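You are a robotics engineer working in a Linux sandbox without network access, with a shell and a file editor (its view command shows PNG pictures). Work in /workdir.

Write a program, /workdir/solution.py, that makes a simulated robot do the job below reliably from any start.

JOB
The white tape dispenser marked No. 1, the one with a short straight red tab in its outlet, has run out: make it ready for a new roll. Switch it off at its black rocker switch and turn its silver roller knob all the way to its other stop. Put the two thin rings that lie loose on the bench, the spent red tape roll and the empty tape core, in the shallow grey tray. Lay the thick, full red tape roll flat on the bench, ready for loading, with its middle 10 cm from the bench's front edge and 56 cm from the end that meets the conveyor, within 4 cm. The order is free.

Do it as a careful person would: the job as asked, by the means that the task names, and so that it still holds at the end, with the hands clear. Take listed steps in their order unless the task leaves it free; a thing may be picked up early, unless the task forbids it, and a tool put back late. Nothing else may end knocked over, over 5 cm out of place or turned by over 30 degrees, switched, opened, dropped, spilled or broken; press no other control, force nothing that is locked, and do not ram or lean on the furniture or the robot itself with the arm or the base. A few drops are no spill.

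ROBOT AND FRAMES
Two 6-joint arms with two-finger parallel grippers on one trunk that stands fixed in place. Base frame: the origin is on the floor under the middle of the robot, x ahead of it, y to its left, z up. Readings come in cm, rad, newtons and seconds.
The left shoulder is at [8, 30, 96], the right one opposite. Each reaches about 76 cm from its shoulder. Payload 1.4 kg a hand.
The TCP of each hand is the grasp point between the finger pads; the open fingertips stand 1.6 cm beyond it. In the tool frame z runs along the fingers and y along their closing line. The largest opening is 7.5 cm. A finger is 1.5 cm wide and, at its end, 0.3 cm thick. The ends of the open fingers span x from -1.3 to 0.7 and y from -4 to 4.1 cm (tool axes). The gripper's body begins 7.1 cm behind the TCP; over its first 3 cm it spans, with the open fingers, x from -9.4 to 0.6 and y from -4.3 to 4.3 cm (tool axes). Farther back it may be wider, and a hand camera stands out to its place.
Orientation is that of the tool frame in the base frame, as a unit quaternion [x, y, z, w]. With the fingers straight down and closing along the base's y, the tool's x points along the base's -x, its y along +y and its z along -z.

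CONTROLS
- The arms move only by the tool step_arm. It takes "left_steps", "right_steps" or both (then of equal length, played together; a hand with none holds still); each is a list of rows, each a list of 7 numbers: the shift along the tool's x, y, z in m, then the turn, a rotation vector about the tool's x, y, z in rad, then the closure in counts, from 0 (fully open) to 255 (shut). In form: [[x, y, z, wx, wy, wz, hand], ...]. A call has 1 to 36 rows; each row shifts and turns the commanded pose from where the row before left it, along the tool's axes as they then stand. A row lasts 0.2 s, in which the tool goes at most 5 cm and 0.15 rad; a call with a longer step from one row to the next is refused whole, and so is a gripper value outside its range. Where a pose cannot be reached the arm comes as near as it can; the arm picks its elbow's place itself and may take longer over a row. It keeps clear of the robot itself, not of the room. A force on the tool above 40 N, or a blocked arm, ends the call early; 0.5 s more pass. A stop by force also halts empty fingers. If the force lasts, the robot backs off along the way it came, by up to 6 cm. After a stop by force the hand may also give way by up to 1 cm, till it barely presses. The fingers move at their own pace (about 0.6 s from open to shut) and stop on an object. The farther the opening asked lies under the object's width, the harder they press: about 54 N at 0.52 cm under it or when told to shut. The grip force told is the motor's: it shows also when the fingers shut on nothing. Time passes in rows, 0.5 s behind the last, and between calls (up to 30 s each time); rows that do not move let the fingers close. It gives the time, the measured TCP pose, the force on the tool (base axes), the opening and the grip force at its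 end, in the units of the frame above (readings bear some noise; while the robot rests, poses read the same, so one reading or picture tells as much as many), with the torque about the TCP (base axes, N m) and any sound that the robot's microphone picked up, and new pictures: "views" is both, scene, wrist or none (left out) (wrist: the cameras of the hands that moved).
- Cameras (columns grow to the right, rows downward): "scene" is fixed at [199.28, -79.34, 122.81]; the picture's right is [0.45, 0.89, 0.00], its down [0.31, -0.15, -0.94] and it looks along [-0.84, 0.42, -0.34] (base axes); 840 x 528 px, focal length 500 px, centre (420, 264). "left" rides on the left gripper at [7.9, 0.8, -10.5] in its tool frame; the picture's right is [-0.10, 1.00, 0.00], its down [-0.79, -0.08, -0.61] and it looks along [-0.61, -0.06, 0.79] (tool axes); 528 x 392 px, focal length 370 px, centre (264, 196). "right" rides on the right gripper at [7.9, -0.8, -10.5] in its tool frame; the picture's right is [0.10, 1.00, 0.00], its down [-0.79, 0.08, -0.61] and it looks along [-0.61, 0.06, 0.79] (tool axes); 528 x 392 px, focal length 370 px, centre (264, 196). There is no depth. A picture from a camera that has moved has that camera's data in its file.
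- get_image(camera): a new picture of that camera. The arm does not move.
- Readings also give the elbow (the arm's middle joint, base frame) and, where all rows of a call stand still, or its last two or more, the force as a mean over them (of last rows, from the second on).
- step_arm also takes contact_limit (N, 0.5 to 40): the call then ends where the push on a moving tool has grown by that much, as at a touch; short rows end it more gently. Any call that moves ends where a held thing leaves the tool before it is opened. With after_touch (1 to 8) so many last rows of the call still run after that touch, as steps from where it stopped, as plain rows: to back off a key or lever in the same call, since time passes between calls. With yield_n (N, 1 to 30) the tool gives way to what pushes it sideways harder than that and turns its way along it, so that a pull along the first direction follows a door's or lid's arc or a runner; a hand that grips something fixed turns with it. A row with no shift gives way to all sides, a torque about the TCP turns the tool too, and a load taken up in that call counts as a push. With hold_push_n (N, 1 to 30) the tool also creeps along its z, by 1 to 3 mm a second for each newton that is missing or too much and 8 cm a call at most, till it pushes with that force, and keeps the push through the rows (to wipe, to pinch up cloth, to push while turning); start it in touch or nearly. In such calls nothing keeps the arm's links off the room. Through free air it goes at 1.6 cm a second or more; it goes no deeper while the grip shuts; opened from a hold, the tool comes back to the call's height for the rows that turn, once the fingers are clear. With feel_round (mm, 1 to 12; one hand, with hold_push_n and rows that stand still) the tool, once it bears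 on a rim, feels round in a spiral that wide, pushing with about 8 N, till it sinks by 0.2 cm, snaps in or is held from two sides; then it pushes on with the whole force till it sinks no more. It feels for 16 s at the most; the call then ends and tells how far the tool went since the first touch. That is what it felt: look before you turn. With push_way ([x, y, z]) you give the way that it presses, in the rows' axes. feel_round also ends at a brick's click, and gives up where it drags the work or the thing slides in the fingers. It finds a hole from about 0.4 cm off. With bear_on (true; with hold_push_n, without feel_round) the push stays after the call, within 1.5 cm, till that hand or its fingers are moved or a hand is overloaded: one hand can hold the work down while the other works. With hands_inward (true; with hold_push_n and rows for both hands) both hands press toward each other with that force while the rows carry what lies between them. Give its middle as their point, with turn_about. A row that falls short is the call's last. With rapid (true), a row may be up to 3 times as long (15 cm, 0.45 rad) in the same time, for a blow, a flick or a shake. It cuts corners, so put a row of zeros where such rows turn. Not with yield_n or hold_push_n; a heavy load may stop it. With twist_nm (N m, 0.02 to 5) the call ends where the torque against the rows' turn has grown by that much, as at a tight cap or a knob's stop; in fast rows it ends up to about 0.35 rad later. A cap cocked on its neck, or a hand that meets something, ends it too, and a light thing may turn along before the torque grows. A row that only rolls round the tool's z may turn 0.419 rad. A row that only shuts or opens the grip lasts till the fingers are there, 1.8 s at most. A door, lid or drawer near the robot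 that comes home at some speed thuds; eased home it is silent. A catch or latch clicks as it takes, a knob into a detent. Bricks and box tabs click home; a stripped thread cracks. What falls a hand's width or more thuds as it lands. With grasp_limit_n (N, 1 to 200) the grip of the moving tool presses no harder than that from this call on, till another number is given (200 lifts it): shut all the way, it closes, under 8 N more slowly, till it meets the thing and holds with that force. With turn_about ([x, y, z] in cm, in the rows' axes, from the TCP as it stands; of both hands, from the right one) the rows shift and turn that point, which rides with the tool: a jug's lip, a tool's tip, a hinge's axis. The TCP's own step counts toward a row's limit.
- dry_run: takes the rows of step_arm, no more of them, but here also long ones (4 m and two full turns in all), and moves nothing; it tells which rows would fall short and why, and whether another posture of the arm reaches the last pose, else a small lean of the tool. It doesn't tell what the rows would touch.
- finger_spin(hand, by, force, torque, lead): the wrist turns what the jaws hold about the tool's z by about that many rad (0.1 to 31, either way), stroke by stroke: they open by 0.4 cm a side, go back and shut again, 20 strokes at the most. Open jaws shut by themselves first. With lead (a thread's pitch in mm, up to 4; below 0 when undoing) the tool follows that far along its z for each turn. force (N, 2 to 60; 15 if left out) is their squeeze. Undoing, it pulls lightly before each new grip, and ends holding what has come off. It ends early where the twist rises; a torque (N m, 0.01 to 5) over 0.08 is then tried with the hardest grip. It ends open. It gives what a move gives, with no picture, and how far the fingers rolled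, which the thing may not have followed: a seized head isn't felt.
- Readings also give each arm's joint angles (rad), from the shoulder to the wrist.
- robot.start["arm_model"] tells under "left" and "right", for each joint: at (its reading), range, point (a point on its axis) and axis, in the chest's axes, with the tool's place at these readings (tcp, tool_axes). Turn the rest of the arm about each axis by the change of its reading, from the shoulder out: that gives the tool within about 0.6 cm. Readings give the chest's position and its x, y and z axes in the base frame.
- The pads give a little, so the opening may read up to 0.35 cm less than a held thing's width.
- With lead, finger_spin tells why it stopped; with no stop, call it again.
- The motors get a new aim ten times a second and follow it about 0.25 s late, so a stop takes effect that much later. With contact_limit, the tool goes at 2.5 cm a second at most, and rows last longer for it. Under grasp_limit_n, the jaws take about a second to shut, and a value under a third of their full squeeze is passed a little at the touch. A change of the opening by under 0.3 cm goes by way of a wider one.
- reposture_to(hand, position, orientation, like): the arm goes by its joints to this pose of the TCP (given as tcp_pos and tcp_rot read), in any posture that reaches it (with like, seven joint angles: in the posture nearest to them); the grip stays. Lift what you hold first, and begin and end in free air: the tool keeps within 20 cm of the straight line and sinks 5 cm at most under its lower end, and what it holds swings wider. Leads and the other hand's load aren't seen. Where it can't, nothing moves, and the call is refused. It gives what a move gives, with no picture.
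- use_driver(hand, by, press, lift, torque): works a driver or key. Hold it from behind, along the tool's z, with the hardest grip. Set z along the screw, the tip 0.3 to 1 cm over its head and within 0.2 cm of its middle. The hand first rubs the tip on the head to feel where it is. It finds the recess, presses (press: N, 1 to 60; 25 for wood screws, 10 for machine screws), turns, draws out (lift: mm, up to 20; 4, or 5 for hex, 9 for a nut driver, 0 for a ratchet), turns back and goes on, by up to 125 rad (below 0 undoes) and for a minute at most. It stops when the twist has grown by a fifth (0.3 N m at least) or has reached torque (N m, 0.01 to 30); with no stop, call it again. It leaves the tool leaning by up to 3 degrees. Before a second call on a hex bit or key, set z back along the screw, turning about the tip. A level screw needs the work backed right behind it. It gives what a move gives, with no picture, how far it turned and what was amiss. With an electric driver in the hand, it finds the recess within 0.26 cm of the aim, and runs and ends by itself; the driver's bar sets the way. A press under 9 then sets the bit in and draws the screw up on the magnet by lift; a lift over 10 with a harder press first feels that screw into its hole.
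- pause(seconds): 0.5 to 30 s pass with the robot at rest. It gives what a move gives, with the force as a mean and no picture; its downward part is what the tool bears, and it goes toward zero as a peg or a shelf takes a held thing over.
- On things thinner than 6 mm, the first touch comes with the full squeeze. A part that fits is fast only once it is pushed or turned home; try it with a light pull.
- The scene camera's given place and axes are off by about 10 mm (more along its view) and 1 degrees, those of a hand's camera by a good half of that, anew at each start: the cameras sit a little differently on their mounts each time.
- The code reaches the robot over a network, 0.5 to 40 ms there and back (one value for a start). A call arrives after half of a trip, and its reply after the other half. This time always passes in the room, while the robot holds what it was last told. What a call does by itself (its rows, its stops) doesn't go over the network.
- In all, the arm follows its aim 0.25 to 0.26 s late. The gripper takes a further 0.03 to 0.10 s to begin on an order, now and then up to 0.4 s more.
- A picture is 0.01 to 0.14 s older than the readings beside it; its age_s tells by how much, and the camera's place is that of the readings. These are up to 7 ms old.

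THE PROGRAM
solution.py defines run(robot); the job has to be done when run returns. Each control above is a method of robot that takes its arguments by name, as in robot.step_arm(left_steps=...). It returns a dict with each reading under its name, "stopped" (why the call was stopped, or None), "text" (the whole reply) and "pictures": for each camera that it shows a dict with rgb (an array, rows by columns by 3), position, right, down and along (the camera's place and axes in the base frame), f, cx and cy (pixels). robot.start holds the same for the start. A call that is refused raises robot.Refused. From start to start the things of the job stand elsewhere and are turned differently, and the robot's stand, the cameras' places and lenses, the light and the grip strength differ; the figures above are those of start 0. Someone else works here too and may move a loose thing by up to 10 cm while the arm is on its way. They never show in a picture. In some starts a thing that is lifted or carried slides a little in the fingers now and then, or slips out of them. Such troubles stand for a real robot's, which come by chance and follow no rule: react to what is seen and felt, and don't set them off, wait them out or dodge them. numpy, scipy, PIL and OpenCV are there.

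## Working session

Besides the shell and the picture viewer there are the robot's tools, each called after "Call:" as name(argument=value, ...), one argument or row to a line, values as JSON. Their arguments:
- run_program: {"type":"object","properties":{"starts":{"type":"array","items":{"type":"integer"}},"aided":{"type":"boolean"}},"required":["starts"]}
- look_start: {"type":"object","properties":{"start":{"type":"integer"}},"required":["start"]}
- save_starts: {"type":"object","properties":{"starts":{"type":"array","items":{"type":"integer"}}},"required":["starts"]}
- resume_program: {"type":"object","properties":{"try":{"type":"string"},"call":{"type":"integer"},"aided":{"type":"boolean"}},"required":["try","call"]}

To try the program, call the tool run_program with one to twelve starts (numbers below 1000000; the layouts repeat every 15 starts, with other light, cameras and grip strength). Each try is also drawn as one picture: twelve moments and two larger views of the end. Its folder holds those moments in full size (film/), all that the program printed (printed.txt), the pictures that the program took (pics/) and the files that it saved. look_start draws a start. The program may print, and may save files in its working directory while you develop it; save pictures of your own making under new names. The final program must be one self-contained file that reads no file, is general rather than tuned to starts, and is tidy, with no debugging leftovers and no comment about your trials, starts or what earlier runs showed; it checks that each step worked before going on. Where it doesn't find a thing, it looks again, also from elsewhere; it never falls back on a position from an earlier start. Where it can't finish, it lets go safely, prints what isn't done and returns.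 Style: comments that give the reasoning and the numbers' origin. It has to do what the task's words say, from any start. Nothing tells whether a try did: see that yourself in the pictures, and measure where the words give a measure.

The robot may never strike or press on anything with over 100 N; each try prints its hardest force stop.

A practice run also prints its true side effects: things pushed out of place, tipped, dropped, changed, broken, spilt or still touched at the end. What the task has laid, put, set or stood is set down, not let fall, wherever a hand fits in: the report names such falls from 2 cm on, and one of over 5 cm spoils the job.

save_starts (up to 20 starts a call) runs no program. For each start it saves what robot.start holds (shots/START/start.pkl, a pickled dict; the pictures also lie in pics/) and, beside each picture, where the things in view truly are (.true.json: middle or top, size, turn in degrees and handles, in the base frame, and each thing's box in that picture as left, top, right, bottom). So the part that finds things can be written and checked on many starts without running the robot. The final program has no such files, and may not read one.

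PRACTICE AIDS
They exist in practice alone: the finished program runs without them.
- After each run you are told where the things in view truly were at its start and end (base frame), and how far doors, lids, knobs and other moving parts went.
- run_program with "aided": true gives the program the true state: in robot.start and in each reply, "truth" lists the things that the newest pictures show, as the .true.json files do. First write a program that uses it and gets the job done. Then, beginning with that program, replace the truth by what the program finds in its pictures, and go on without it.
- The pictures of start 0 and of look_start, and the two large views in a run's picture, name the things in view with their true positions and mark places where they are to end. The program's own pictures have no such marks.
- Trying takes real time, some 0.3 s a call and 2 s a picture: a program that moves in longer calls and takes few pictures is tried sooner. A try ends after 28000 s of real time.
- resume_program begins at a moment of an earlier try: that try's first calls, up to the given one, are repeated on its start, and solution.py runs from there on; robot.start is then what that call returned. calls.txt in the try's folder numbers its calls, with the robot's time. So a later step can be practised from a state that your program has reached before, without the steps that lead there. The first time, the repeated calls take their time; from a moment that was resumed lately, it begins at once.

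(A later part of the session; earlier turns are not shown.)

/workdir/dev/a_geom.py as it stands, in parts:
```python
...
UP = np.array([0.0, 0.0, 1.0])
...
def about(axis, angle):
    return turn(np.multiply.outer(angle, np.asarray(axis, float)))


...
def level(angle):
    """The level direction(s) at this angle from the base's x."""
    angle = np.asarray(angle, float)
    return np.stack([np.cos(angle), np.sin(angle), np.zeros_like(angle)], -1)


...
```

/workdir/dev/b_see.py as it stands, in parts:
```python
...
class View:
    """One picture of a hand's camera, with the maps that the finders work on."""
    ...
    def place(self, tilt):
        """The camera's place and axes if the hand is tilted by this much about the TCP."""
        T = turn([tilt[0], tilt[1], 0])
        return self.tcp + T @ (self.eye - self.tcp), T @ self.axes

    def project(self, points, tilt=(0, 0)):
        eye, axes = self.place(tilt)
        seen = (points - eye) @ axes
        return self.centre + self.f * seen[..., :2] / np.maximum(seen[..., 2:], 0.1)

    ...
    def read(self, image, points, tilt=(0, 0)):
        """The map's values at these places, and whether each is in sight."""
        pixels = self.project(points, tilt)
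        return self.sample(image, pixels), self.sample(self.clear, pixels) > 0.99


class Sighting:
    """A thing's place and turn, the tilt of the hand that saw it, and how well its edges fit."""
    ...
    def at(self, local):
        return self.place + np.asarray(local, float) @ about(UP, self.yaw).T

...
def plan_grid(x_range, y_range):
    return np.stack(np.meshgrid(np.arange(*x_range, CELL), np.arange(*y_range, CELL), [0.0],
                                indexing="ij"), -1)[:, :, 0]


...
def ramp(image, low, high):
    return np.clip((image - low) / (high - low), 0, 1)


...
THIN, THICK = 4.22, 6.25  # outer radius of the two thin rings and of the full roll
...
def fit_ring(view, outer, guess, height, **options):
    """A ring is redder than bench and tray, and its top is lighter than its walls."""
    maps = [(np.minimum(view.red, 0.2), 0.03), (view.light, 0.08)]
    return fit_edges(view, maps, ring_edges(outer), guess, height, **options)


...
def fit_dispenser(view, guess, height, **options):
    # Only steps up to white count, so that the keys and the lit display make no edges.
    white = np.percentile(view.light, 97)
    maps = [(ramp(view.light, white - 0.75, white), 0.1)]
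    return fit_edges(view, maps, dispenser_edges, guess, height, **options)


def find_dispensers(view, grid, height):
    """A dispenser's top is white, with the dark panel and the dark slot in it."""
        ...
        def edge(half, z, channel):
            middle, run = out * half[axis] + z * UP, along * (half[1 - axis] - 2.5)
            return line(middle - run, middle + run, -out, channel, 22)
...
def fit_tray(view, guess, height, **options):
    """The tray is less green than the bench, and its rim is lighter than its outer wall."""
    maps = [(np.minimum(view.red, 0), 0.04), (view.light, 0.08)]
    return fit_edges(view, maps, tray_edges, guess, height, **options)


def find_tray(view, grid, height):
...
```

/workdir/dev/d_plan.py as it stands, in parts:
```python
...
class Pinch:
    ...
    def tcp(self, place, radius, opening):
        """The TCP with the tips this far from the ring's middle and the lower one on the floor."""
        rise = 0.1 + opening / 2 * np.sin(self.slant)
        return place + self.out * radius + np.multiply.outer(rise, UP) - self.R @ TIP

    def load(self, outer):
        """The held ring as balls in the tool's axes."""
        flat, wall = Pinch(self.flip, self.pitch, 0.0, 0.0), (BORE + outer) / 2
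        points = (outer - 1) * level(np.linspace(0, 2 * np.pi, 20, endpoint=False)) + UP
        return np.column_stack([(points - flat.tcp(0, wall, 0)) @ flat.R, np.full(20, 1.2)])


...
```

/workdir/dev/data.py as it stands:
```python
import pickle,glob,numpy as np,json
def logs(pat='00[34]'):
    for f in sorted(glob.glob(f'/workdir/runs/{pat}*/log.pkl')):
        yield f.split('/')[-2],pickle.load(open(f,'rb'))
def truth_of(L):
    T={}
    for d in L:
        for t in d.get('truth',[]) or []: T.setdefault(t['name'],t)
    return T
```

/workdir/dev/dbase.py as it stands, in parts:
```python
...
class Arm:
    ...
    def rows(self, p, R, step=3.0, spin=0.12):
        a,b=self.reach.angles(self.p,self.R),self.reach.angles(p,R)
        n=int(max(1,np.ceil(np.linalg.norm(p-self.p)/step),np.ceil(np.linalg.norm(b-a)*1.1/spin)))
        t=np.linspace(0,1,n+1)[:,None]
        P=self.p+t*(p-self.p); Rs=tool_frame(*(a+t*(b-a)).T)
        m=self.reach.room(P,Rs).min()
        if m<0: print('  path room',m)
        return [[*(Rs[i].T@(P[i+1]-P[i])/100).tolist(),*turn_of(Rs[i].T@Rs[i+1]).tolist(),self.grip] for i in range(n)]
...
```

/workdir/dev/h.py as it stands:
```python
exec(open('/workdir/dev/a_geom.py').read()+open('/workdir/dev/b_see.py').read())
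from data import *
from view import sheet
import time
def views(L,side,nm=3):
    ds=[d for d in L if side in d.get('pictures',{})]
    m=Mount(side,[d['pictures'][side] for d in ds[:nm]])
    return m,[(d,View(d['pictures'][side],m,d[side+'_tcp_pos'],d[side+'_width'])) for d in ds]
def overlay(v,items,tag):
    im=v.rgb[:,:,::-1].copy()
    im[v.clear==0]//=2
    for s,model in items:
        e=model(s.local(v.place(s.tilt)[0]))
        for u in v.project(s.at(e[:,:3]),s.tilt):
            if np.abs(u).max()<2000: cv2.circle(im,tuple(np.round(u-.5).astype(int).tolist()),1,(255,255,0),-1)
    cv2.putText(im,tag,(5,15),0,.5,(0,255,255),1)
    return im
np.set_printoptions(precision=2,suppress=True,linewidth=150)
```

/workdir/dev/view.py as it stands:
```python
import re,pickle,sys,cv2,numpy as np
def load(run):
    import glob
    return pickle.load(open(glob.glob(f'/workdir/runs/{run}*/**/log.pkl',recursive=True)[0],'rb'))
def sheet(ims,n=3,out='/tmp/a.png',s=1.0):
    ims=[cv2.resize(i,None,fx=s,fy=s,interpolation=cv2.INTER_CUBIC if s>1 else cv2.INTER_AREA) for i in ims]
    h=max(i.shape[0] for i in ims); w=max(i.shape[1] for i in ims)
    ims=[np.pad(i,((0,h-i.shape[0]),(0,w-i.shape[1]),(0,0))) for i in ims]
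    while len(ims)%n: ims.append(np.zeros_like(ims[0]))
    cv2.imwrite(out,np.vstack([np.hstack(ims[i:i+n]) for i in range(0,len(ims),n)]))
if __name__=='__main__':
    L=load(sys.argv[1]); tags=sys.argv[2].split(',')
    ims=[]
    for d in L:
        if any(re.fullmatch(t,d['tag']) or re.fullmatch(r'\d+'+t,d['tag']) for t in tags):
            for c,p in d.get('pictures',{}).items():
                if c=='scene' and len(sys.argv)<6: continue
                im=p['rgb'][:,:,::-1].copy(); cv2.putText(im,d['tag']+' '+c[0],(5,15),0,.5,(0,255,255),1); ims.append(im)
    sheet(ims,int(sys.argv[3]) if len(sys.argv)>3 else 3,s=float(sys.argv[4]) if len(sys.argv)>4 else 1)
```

View /tmp/a.png

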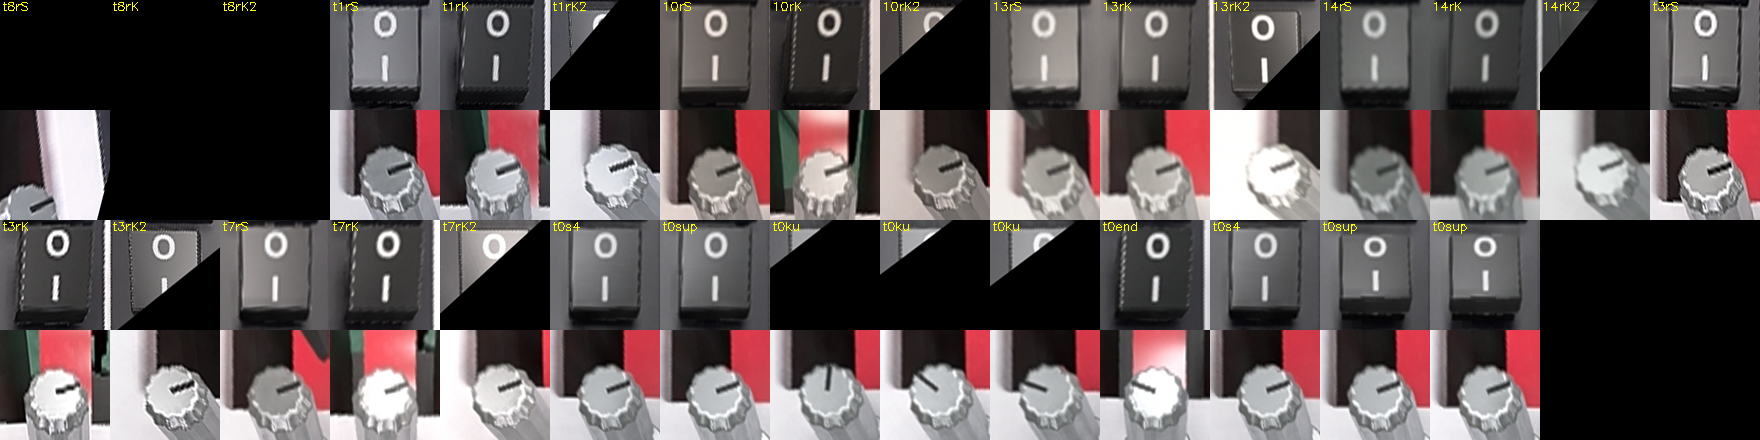

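```bash
cd /workdir/dev; cat > b2_see.py <<'E'


# The controls in the dispenser's axes (cm): the middle of the rocker's face and of the knob's top.
ROCKER, KNOB = np.array([0.0, 0.0, 0.65]), np.array([0.41, 5.8, 2.1])
KNOB_STOP = np.radians(70)  # the pointer at either stop, from straight back


def patch(view, dispenser, middle, half_length, half_width, cell):
    """A level patch of the picture as seen from above, or None if some of it is hidden."""
    x, y = (np.arange(-half, half + cell / 2, cell) for half in (half_length, half_width))
    local = np.stack(np.meshgrid(x, y, [0.0], indexing="ij"), -1)[:, :, 0] + middle
    values, free = view.read(view.light, dispenser.at(local), dispenser.tilt)
    return values if free.mean() > 0.95 else None


def rocker_is_off(view, dispenser):
    """True, False, or None if it can't be told.

    The rocker's face tilts 7 degrees either way. From the front, its "I" and "O" marks (1.03 cm
    apart) look farther apart while the far "O" end is up, and closer once that end is down.
    """
    values = patch(view, dispenser, ROCKER, 1.3, 0.45, 0.025)
    if values is None:
        return None
    above = values.max(1) - np.median(values)
    labels, count = ndimage.label(above > max(0.5 * above.max(), 0.15))
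    marks = [rows.mean() * 0.025 for rows in (np.flatnonzero(labels == i + 1) for i in range(count))
             if len(rows) > 12]
    if len(marks) != 2:
        return None
    eye = dispenser.local(view.place(dispenser.tilt)[0]) - ROCKER
    tilt = ((marks[1] - marks[0]) / 1.03 - 1) * eye[2] / -eye[0]
    print("   rocker", marks[1] - marks[0], np.degrees(tilt))  #DBG
    return None if not 0.04 < abs(tilt) < 0.25 else bool(tilt < 0)


def knob_pointer(view, dispenser):
    """The angle of the dark line on the knob, counter-clockwise from straight back, or None."""
    values = patch(view, dispenser, KNOB, 1.2, 1.2, 0.05)
    if values is None:
        return None
    x, y = np.mgrid[-17:18, -17:18] * 0.05
    best = 0.15, None
    for angle in np.radians(np.arange(-180, 180, 3)):
        along, across = x * np.cos(angle) + y * np.sin(angle), y * np.cos(angle) - x * np.sin(angle)
        span = (along > 0.15) & (along < 0.65)
        zones = (span & (np.abs(across) < 0.06), span & (np.abs(across - 0.22) < 0.06),
                 span & (np.abs(across + 0.22) < 0.06), (np.hypot(along + 0.35, across) < 0.25))
        dark, *around = (cv2.matchTemplate(values, (zone / zone.sum()).astype(np.float32),
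                                           cv2.TM_CCORR) for zone in zones)
        best = max(best, ((np.min(around, 0) - dark).max(), angle), key=lambda pair: pair[0])
    return best[1]


def hanging_tape(view, dispenser):
    """How much red hangs below the end of the outlet's tab (0 to 1), or None if out of sight.

    A short straight tab ends 8.3 cm before the rocker, 7.5 cm below the top; a long strip bends
    down there.
    """
    local = np.stack(np.meshgrid([-8.5], np.linspace(3.8, 7.8, 17), np.linspace(-10, -15, 11)), -1)
    values, free = view.read(view.red, dispenser.at(local[:, 0]), dispenser.tilt)
    if free.mean() < 0.4:
        return None
    return min(2 * np.mean(values[free] > 0.3), 1.0)


def best_line(evidence, middle, angles, offsets, span):
    """The level line along which most evidence lies: its score, a point on it, and its normal."""
    best = 0.0, None, None
    for angle in angles:
        normal = level(angle)
        points = (middle + offsets[:, None, None] * normal
                  + span[:, None] * level(angle + np.pi / 2))
        values, free = evidence(points, normal)
        weights = values * free
        scores = weights.sum(1) / np.maximum(free.sum(1), len(span) / 2)
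        k = scores.argmax()
        if scores[k] > best[0]:
            best = scores[k], weights[k] @ points[k] / weights[k].sum(), normal
    return best


def find_front_edge(view, tilt, z):
    """The bench's green top is lighter than its green front face. Gives (point, inward)."""
    green = ramp(-view.red, 0.1, 0.2)

    def evidence(points, inward):
        (top, free), (face, _), (a, _), (b, also_free) = (
            view.read(image, points + way * inward, tilt) for image in (view.light, green)
            for way in (0.6, -0.6))
        return ramp(top - face, 0.03, 0.3) * a * b, free & also_free
    score, point, inward = best_line(evidence, np.array([*view.tcp[:2], z]),
                                     np.radians(np.arange(-36, 37, 1.5)),
                                     np.arange(-8, 35, 0.25), np.arange(-24.0, 25))
    print("   front", round(score, 2), point, inward)  #DBG
    return (point, inward) if score > 0.2 else None


def find_bench_end(view, tilt, front):
    """Where the green top meets the conveyor's white rail, just behind the front edge."""
    point, inward = front
    green = ramp(-view.red, 0.1, 0.2)
    rail = (1 - green) * ramp(-view.red, -0.2, -0.1) * ramp(
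        view.light - np.median(view.light[green > 0.5]), 0.0, 0.2)

    def evidence(points, left):
        values, free = zip(*(view.read(image, points + way * left, tilt) for image, way in
                             ((green, 0.3), (rail, -0.3), (rail, -1.5), (rail, -3))))
        return np.prod(values, 0), free[0] & free[2]
    angle = np.arctan2(inward[1], inward[0]) + np.pi / 2
    score, end, _ = best_line(evidence, point + 8 * inward, angle + np.radians(np.arange(-6, 7, 2)),
                              np.arange(-45, 15, 0.2), np.arange(-7, 7.5, 0.5))
    print("   end", round(score, 2), end)  #DBG
    return end if score > 0.45 else None
E
sed -i "s#open('/workdir/dev/b_see.py').read())#open('/workdir/dev/b_see.py').read()+open('/workdir/dev/b2_see.py').read())#" h.py
cat > t8.py <<'E'
from h import *
for a,b,vv,st,c,d in pickle.load(open('/tmp/dv.pkl','rb'))[3:]:
    v=View.__new__(View); v.__dict__.update(vv); D=Sighting(st)
    k=knob_pointer(v,D); print(a,b,rocker_is_off(v,D) if b in('rS','s4','sup','end') else '',c,'| knob',k and round(np.degrees(k)),-d)
E
python t8.py | paste -sd' ' | fold -w 3000 | sed 's/00[4-7]_start/\n/g'
cat > t9.py <<'E'
from h import *
for n,L in logs('004'):
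    T=truth_of(L); b=T['bench dispenser corner']['top']; print(n,'front',b[0]-54,'end',b[1]-53)
    m,vs=views(L,'right')
    for d,v in vs:
        if d['tag'] in('rA','rb'):
            ds=find_dispensers(v,plan_grid((30,85),(-65,5)),(93.4,.5))
            print(d['tag'],[(x.place[1].round(),round(x.fit,2),hanging_tape(v,x)) for x in ds])
        if d['tag']=='rB': tilt=find_dispensers(v,plan_grid((30,85),(-65,5)),(93.4,.5))[0].tilt
    for d,v in vs:
        if d['tag'] in('rA','rE'):
            f=find_front_edge(v,tilt,78)
            if f: find_bench_end(v,tilt,f)
    m,vs=views(L,'left')
    tilt=find_tray([v for d,v in vs if d['tag']=='lB'][0],plan_grid((35,85),(-25,55)),(78,.5))[0].tilt
    for d,v in vs:
        if d['tag'] in('lA','lB'): find_front_edge(v,tilt,78)
E
python t9.py
```

```text
   rocker 1.1999999999999997 8.365707075405581 
1 rS False 7.0 | knob -63 -70.0 
1 rK  7.0 | knob -63 -70.0 
1 rK2  7.0 | knob -69 -70.0    rocker 1.2125 8.376284020624956 
10 rS False 7.0 | knob -63 -70.0 
10 rK  7.0 | knob -51 -70.0 
10 rK2  7.0 | knob -72 -70.0    rocker 1.1999999999999997 8.454301311180327 
13 rS False 7.0 | knob None -70.0 
13 rK  7.0 | knob -63 -70.0 
13 rK2  7.0 | knob -69 -70.0    rocker 1.1999999999999997 8.651470652353284 
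14 rS False 7.0 | knob -69 -70.0 
14 rK  7.0 | knob -69 -70.0 
14 rK2  7.0 | knob -69 -70.0    rocker 1.225 8.99017062891135 
3 rS False 7.0 | knob -69 -70.0 
3 rK  7.0 | knob -69 -70.0 
3 rK2  7.0 | knob -69 -70.0    rocker 1.2000000000000002 8.929738189999975 
7 rS False 7.0 | knob -72 -70.0 
7 rK  7.0 | knob -69 -70.0 
7 rK2  7.0 | knob -69 -70.0    rocker 1.1749999999999998 8.928085576835523 
0 s4 False 7.0 | knob -72 -70.0    rocker 1.1875 9.140769823141273 
0 sup False 7.0 | knob -69 -70.0 
0 ku  7.0 | knob 3 -6.3 
0 ku  7.0 | knob 45 50.9 
0 ku  7.0 | knob 69 70.0    rocker 1.1875000000000002 9.522647031130978 
0 end False 7.0 | knob 66 70.0    rocker 1.1875 9.64896183822339 
0 s4 False 7.0 | knob -69 -70.0    rocker 0.9125000000000001 -6.456586391573466 
0 sup True -7.0 | knob -63 -70.0    rocker 0.9125000000000001 -6.419054054592458 
0 sup True -7.0 | knob -69 -70.0
004_start1 front 49.0 end -60.0
rA [(np.float64(-41.0), np.float64(0.91), 1.0)]
rb [(np.float64(-41.0), np.float64(0.93), 1.0), (np.float64(-27.0), np.float64(1.0), np.float64(0.0))]
   front 0.31 [ 49.25 -28.33  78.  ] [ 1.   -0.05  0.  ]
   end 0.85 [ 57.11 -60.75  78.  ]
   front 0.29 [ 49.94 -45.89  78.  ] [ 1.   -0.03  0.  ]
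   end 0.98 [ 57.12 -60.88  78.  ]
   front 0.75 [47.8  29.03 78.  ] [ 1.   -0.03  0.  ]
   front 0.44 [47.84 -3.17 78.  ] [ 1.   -0.08  0.  ]
004_start10 front 54.0 end -65.0
rA [(np.float64(-32.0), np.float64(0.97), np.float64(0.0)), (np.float64(-45.0), np.float64(0.9), 1.0)]
rb [(np.float64(-32.0), np.float64(0.96), np.float64(0.0)), (np.float64(-46.0), np.float64(0.91), 1.0)]
   front 0.36 [ 53.66 -24.58  78.  ] [ 1.   -0.03  0.  ]
   end 0.66 [ 65.7  -64.95  78.  ]
   front 0.16 [ 53.15 -52.84  78.  ] [ 1.   -0.03  0.  ]
   front 0.92 [53.68 30.14 78.  ] [ 1.   -0.08  0.  ]
   front 0.93 [53.13  4.78 78.  ] [ 1.   -0.05  0.  ]
004_start13 front 49.0 end -55.0
rA [(np.float64(-34.0), np.float64(0.93), 1.0)]
rb [(np.float64(-34.0), np.float64(0.97), 1.0)]
   front 0.32 [ 48.55 -30.32  78.  ] [1.   0.05 0.  ]
   end 0.9 [ 59.22 -53.16  78.  ]
   front 0.22 [ 47.85 -42.2   78.  ] [0.99 0.13 0.  ]
   end 0.99 [ 57.03 -53.9   78.  ]
   front 1.0 [48.71 31.73 78.  ] [ 1.   -0.03  0.  ]
   front 0.59 [48.9   0.78 78.  ] [ 1.   -0.05  0.  ]
004_start14 front 44.0 end -60.0
rA [(np.float64(-27.0), np.float64(0.98), np.float64(0.0)), (np.float64(-41.0), np.float64(0.86), 1.0)]
rb [(np.float64(-27.0), np.float64(1.0), np.float64(0.0)), (np.float64(-41.0), np.float64(0.92), 1.0)]
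   front 0.26 [ 43.71 -32.27  78.  ] [ 1.   -0.03  0.  ]
   end 0.61 [ 54.97 -61.58  78.  ]
   front 0.28 [ 44.13 -48.06  78.  ] [1.   0.03 0.  ]
   end 0.99 [ 51.51 -61.84  78.  ]
   front 0.63 [43.64 29.19 78.  ] [1.   0.03 0.  ]
   front 0.36 [44.24 -0.86 78.  ] [ 0.99 -0.1   0.  ]
004_start3 front 44.0 end -65.0
rA [(np.float64(-30.0), np.float64(0.96), np.float64(0.0)), (np.float64(-44.0), np.float64(0.99), 1.0)]
rb [(np.float64(-30.0), np.float64(0.98), None), (np.float64(-44.0), np.float64(0.92), 1.0)]
   front 0.4 [ 43.31 -24.79  78.  ] [1.   0.03 0.  ]
   end 0.48 [ 59.66 -62.55  78.  ]
   front 0.24 [ 44.19 -53.73  78.  ] [ 1.   -0.05  0.  ]
   end 0.99 [ 52.66 -62.74  78.  ]
   front 0.78 [44.93 24.19 78.  ] [1.   0.03 0.  ]
   front 0.43 [44.23 -3.7  78.  ] [ 1.   -0.03  0.  ]
004_start7 front 49.0 end -65.0
rA [(np.float64(-45.0), np.float64(0.79), 1.0)]
rb [(np.float64(-45.0), np.float64(0.83), 1.0)]
   front 0.3 [ 49.22 -27.87  78.  ] [ 1.   -0.03  0.  ]
   end 0.36 [ 51.47 -19.91  78.  ]
   front 0.27 [ 50.19 -54.64  78.  ] [1. 0. 0.]
   end 0.93 [ 57.3  -68.61  78.  ]
   front 0.88 [48.63 32.73 78.  ] [1.   0.08 0.  ]
   front 0.72 [49.55  3.61 78.  ] [1.   0.08 0.  ]
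```

```bash
cd /workdir/dev; cat > t10.py <<'E'
from h import *
for n,L in logs('004'):
    T=truth_of(L); b=T['bench dispenser corner']['top']; c=np.array(T['first dispenser power switch']['centre'])-[0,0,.5]
    m,vs=views(L,'right'); V={d['tag']:v for d,v in vs}
    ds=find_dispensers(V['rB'],plan_grid((30,85),(-65,5)),(93.4,.5)); D=max(ds,key=lambda d:d.place[1]); o=''
    for t in ['rB','rC','rS','rK1','rK2']:
        x=fit_dispenser(V[t],D,(93.4,.5)); o+=f' {t} {(x.place-c).round(1)} {np.degrees([*x.tilt,x.yaw-np.radians(8)]).round(1)}'
    print(n,o)
    v=V['rF']; f=(np.array([b[0]-54,b[1]-40,78]),level(0)); e=find_bench_end(v,D.tilt,f); print(e-[b[0]-54,b[1]-53,78] if e is not None else None, m.offset)
E
python t10.py
```

```text
004_start1  rB [ 0.6 -0.3 -0.2] [-2.4 -1.7 -2.2] rC [ 0.3  0.1 -0. ] [-2.1 -1.6 -2.3] rS [ 0.3 -0.1 -0.1] [-2.  -1.6 -2.7] rK1 [ 0.   0.1 -0.1] [-1.6 -1.4 -2.6] rK2 [-0.2  0.  -0. ] [-1.5 -2.2 -2.7]
   end 0.89 [ 57.16 -60.41  78.  ]
[ 8.16 -0.41 -0.  ] [0.39 0.14 0.08]
004_start10  rB [ 0.3 -0.3 -0.4] [-0.4 -4.4 -1.3] rC [ 0.3 -0.2 -0.6] [-0.4 -4.1 -1.6] rS [ 0.4 -0.1 -0.6] [-0.5 -3.9 -1.6] rK1 [ 0.2  0.1 -0.3] [ 0.9 -3.9 -1.6] rK2 [ 0.1 -0.  -0.4] [ 0.2 -4.2 -1.5]
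   end 0.79 [ 60.52 -60.6   78.  ]
[6.52 4.4  0.  ] [ 0.51 -0.08  0.71]
004_start13  rB [ 0.4  1.2 -0.3] [3.2 2.5 2.5] rC [0.5 0.6 0.2] [1.9 2.8 2.7] rS [0.4 0.4 0.2] [2.6 2.7 2.4] rK1 [0.3 0.6 0.4] [3.2 1.6 2.5] rK2 [0.1 0.5 0.4] [1.9 3.1 2.9]
   end 0.92 [ 59.77 -53.98  78.  ]
[10.77  1.02  0.  ] [-0.1  -0.06  0.15]
004_start14  rB [ 0.8 -0.4 -0.4] [-1.7 -0.3 -2.7] rC [ 0.5 -0.  -0.3] [-1.6 -0.3 -2.8] rS [ 0.5  0.  -0.2] [-1.1 -0.3 -3.2] rK1 [0.1 0.2 0. ] [-0.6 -0.1 -3. ] rK2 [-0.2  0.2 -0.1] [-0.6 -1.  -3.1]
   end 0.92 [ 52.5  -60.83  78.  ]
[ 8.5  -0.83 -0.  ] [ 0.14  0.32 -0.41]
004_start3  rB [ 0.5  0.6 -0.4] [ 1.6 -2.8  1.8] rC [ 0.5  0.1 -0.5] [ 1.6 -2.7  1.5] rS [ 0.3 -0.  -0.6] [ 1.5 -2.7  1.5] rK1 [ 0.3  0.1 -0.4] [ 2.7 -3.7  1.4] rK2 [ 0.6  0.1 -0.4] [ 1.3 -1.8  1.7]
   end 0.96 [ 52.87 -63.37  78.  ]
[ 8.87  1.63 -0.  ] [-0.59  0.1  -1.18]
004_start7  rB [0.4 0.3 0.3] [-4.1  1.4 -1.6] rC [ 0.4 -0.1  0.2] [-4.1  1.8 -2.2] rS [ 0.4 -0.1  0.1] [-3.5  2.2 -2.4] rK1 [0.1 0.3 0.1] [-3.8  1.5 -2. ] rK2 [-0.1  0.2  0.3] [-3.8  1.2 -2.4]
   end 0.81 [ 57.59 -67.48  78.  ]
[ 8.59 -2.48 -0.  ] [ 0.05  0.44 -0.25]
```

```bash
cd /workdir/dev; cat > t11.py <<'E'
from h import *
ims=[]
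for n,L in logs('004_start[137]*'):
    if n[-2:] in('13','14'): continue
    T=truth_of(L); b=T['bench dispenser corner']['top']; c=np.array([b[0]-54,b[1]-53,78])
    m,vs=views(L,'right'); V={d['tag']:v for d,v in vs}
    D=find_dispensers(V['rB'],plan_grid((30,85),(-65,5)),(93.4,.5))[0]
    for t in('rE','rF'):
        v=V[t]; im=v.rgb[:,:,::-1].copy()
        P=np.vstack([c+np.outer(np.arange(0,60,2),[1,0,0]),c+np.outer(np.arange(0,30,2),[0,1,0])])
        for u in v.project(P,D.tilt): cv2.circle(im,tuple(np.round(u).astype(int).tolist()),2,(255,255,0),-1)
        ims.append(im[:300])
sheet(ims,4,s=.9)
E
python t11.py
```

```text
(no output)
```

View /tmp/a.png

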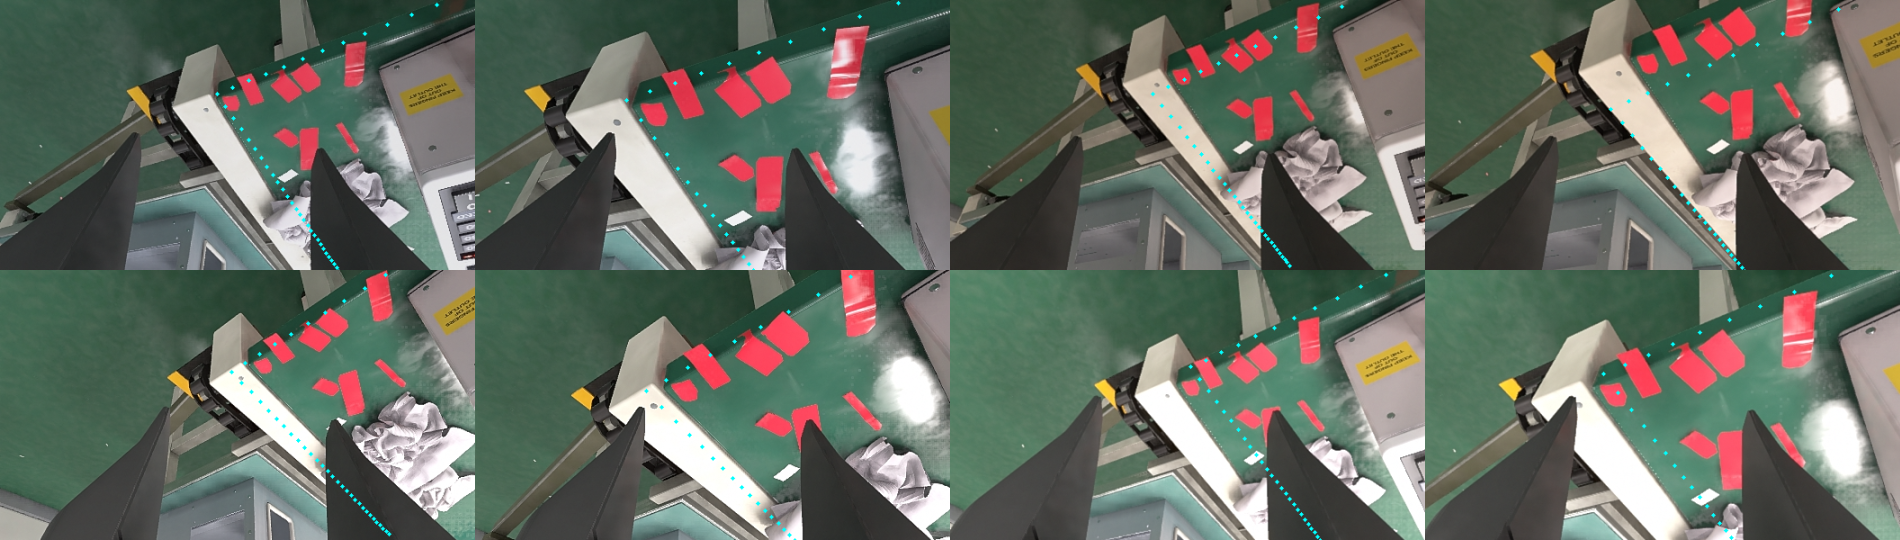

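```bash
cd /workdir/dev; cat > t12.py <<'E'
from h import *
import io,contextlib
for n,L in logs('004'):
    T=truth_of(L); b=T['bench dispenser corner']['top']
    m,vs=views(L,'right'); V={d['tag']:v for d,v in vs}; Q={d['tag']:d for d,v in vs}
    ds=find_dispensers(V['rB'],plan_grid((30,85),(-65,5)),(93.4,.5)); D=max(ds,key=lambda d:d.place[1]); o=''
    for t in['rE','rF']:
        h=Q[t]['right_joint angles'][0]-Q['rB']['right_joint angles'][0]
        for tl in (D.tilt,(about(UP,h)@[*D.tilt,0])[:2]):
            with contextlib.redirect_stdout(io.StringIO()): e=find_bench_end(V[t],tl,(np.array([b[0]-54,b[1]-40,78]),level(0)))
            o+=f' {t} {e[1]-b[1]+53:.1f}'
        o+=f" age {Q[t]['pictures']['right'].get('age_s')}"
    print(n,o)
    m,vs=views(L,'left'); o=''; c=np.array([*T['waste tray']['centre'][:2],78])
    tr=find_tray([v for d,v in vs if d['tag']=='lB'][0],plan_grid((35,85),(-25,55)),(78,.5))[0]
    for d,v in vs:
        if d['tag'] in('lB','lT'):
            x=fit_tray(v,Sighting([*c,0,*tr.tilt]),(78,.5),reaches=(20,14,10,7,5,3,3)); o+=f" {d['tag']} q1 {np.degrees(d['left_joint angles'][0]):.0f} {(x.place-c).round(1)} {np.degrees([*x.tilt,x.yaw]).round(1)}"
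        nm={'lA':'tape roll','lR':'tape roll','lC':'spent tape roll','lS0':'spent tape roll'}.get(d['tag'])
        if nm:
            cc=np.array([*T[nm]['centre'][:2],78]); x=fit_ring(v,THICK if nm=='tape roll' else THIN,Sighting([*cc,0,*tr.tilt]),(78,.5),reaches=(30,20,14,10,7,5,3,3))
            o+=f" {d['tag']} q1 {np.degrees(d['left_joint angles'][0]):.0f} {(x.place-cc).round(1)} {np.degrees(x.tilt).round(1)}"
    print('   ',o)
E
python t12.py
```

```text
004_start1  rE -1.0 rE -1.0 age 0.098 rF -0.4 rF -0.4 age 0.096
     lA q1 -3 [ 0.8 -0.7  0.7] [-0.1 -5.7] lB q1 23 [ 0.4 -0.7 -0.3] [-2.3 -3.2 -3.1] lC q1 38 [ 0.6 -0.3  0.7] [-4. -4.] lS0 q1 35 [0.7 0.2 0.1] [-2.9 -2.9] lT q1 19 [ 0.4 -0.4 -0.4] [-1.7 -3.2 -2.7] lR q1 -11 [-0.9 -1.  -0. ] [-1.4 -3.3]
004_start10  rE 2.6 rE 1.6 age 0.024 rF 4.4 rF 3.6 age 0.041
     lA q1 -3 [ 0.4 -0.9  0.7] [-1. -1.] lB q1 23 [ 0.2 -1.1 -0.2] [ 0.3  0.7 -2.9] lC q1 38 [-0.3 -1.2  0.9] [-0.6 -0.2] lS0 q1 36 [ 0.1 -0.6  0.8] [0.3 0.8] lT q1 23 [ 0.4 -0.7 -0.2] [ 0.1  1.1 -2.5] lR q1 0 [-0.5 -0.5  0.6] [-1.6 -0.1]
004_start13  rE 1.2 rE 1.2 age 0.052 rF 1.0 rF 1.1 age 0.032
     lA q1 -4 [ 0.5 -0.1  0.7] [-0.1 -1.9] lB q1 24 [ 0.2 -0.4  0. ] [-0.5  0.  -1.1] lC q1 38 [ 0.5 -0.3  0.4] [-0.8 -0.6] lS0 q1 29 [ 0.1 -0.   0.5] [-0.3 -0.2] lT q1 12 [ 0.4  0.  -0.5] [-0.1  0.4 -1.4] lR q1 -8 [-1.  -0.5  0.4] [-1.8  0.4]
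004_start14  rE -1.8 rE -1.6 age 0.03 rF -0.8 rF -0.6 age 0.037
     lA q1 -4 [0.6 0.1 0.6] [-0.9 -2.7] lB q1 23 [0.1 0.4 0.1] [ 0.  -0.4  0.8] lC q1 38 [ 0.8 -0.2  0.4] [-0.1 -1.3] lS0 q1 39 [0.1 0.2 0.6] [ 0.2 -1. ] lT q1 20 [ 0.4  1.  -0.1] [ 0.6 -0.3  1.2] lR q1 -14 [-0.3  0.2  0.4] [-0.8 -0.1]
004_start3  rE 2.2 rE 1.0 age 0.052 rF 1.6 rF 1.0 age 0.023
     lA q1 -3 [0.7 0.7 0.4] [ 2.5 -3.9] lB q1 23 [ 0.2  0.9 -0.2] [ 1.6 -3.2  2. ] lC q1 38 [0.6 0.4 0.6] [-0.7 -4.7] lS0 q1 42 [0.  1.2 0.2] [ 0.2 -4.6] lT q1 29 [ 0.2  1.6 -0.6] [ 1.8 -2.8  2.4] lR q1 5 [-0.8  0.   0.1] [ 1.3 -0.3]
004_start7  rE -3.6 rE -2.2 age 0.073 rF -2.5 rF -1.6 age 0.074
     lA q1 -4 [0.5 1.9 0.5] [ 0.7 -0.5] lB q1 23 [ 0.5  2.  -0.1] [2.5 0.5 5. ] lC q1 38 [0.9 0.4 0.9] [ 1.2 -0.7] lS0 q1 38 [0.5 0.4 0.4] [ 1.2 -3.4] lT q1 26 [ 0.2  2.2 -0.2] [2.6 0.8 5.5] lR q1 3 [0.1 1.1 0.6] [1.4 2.4]
```

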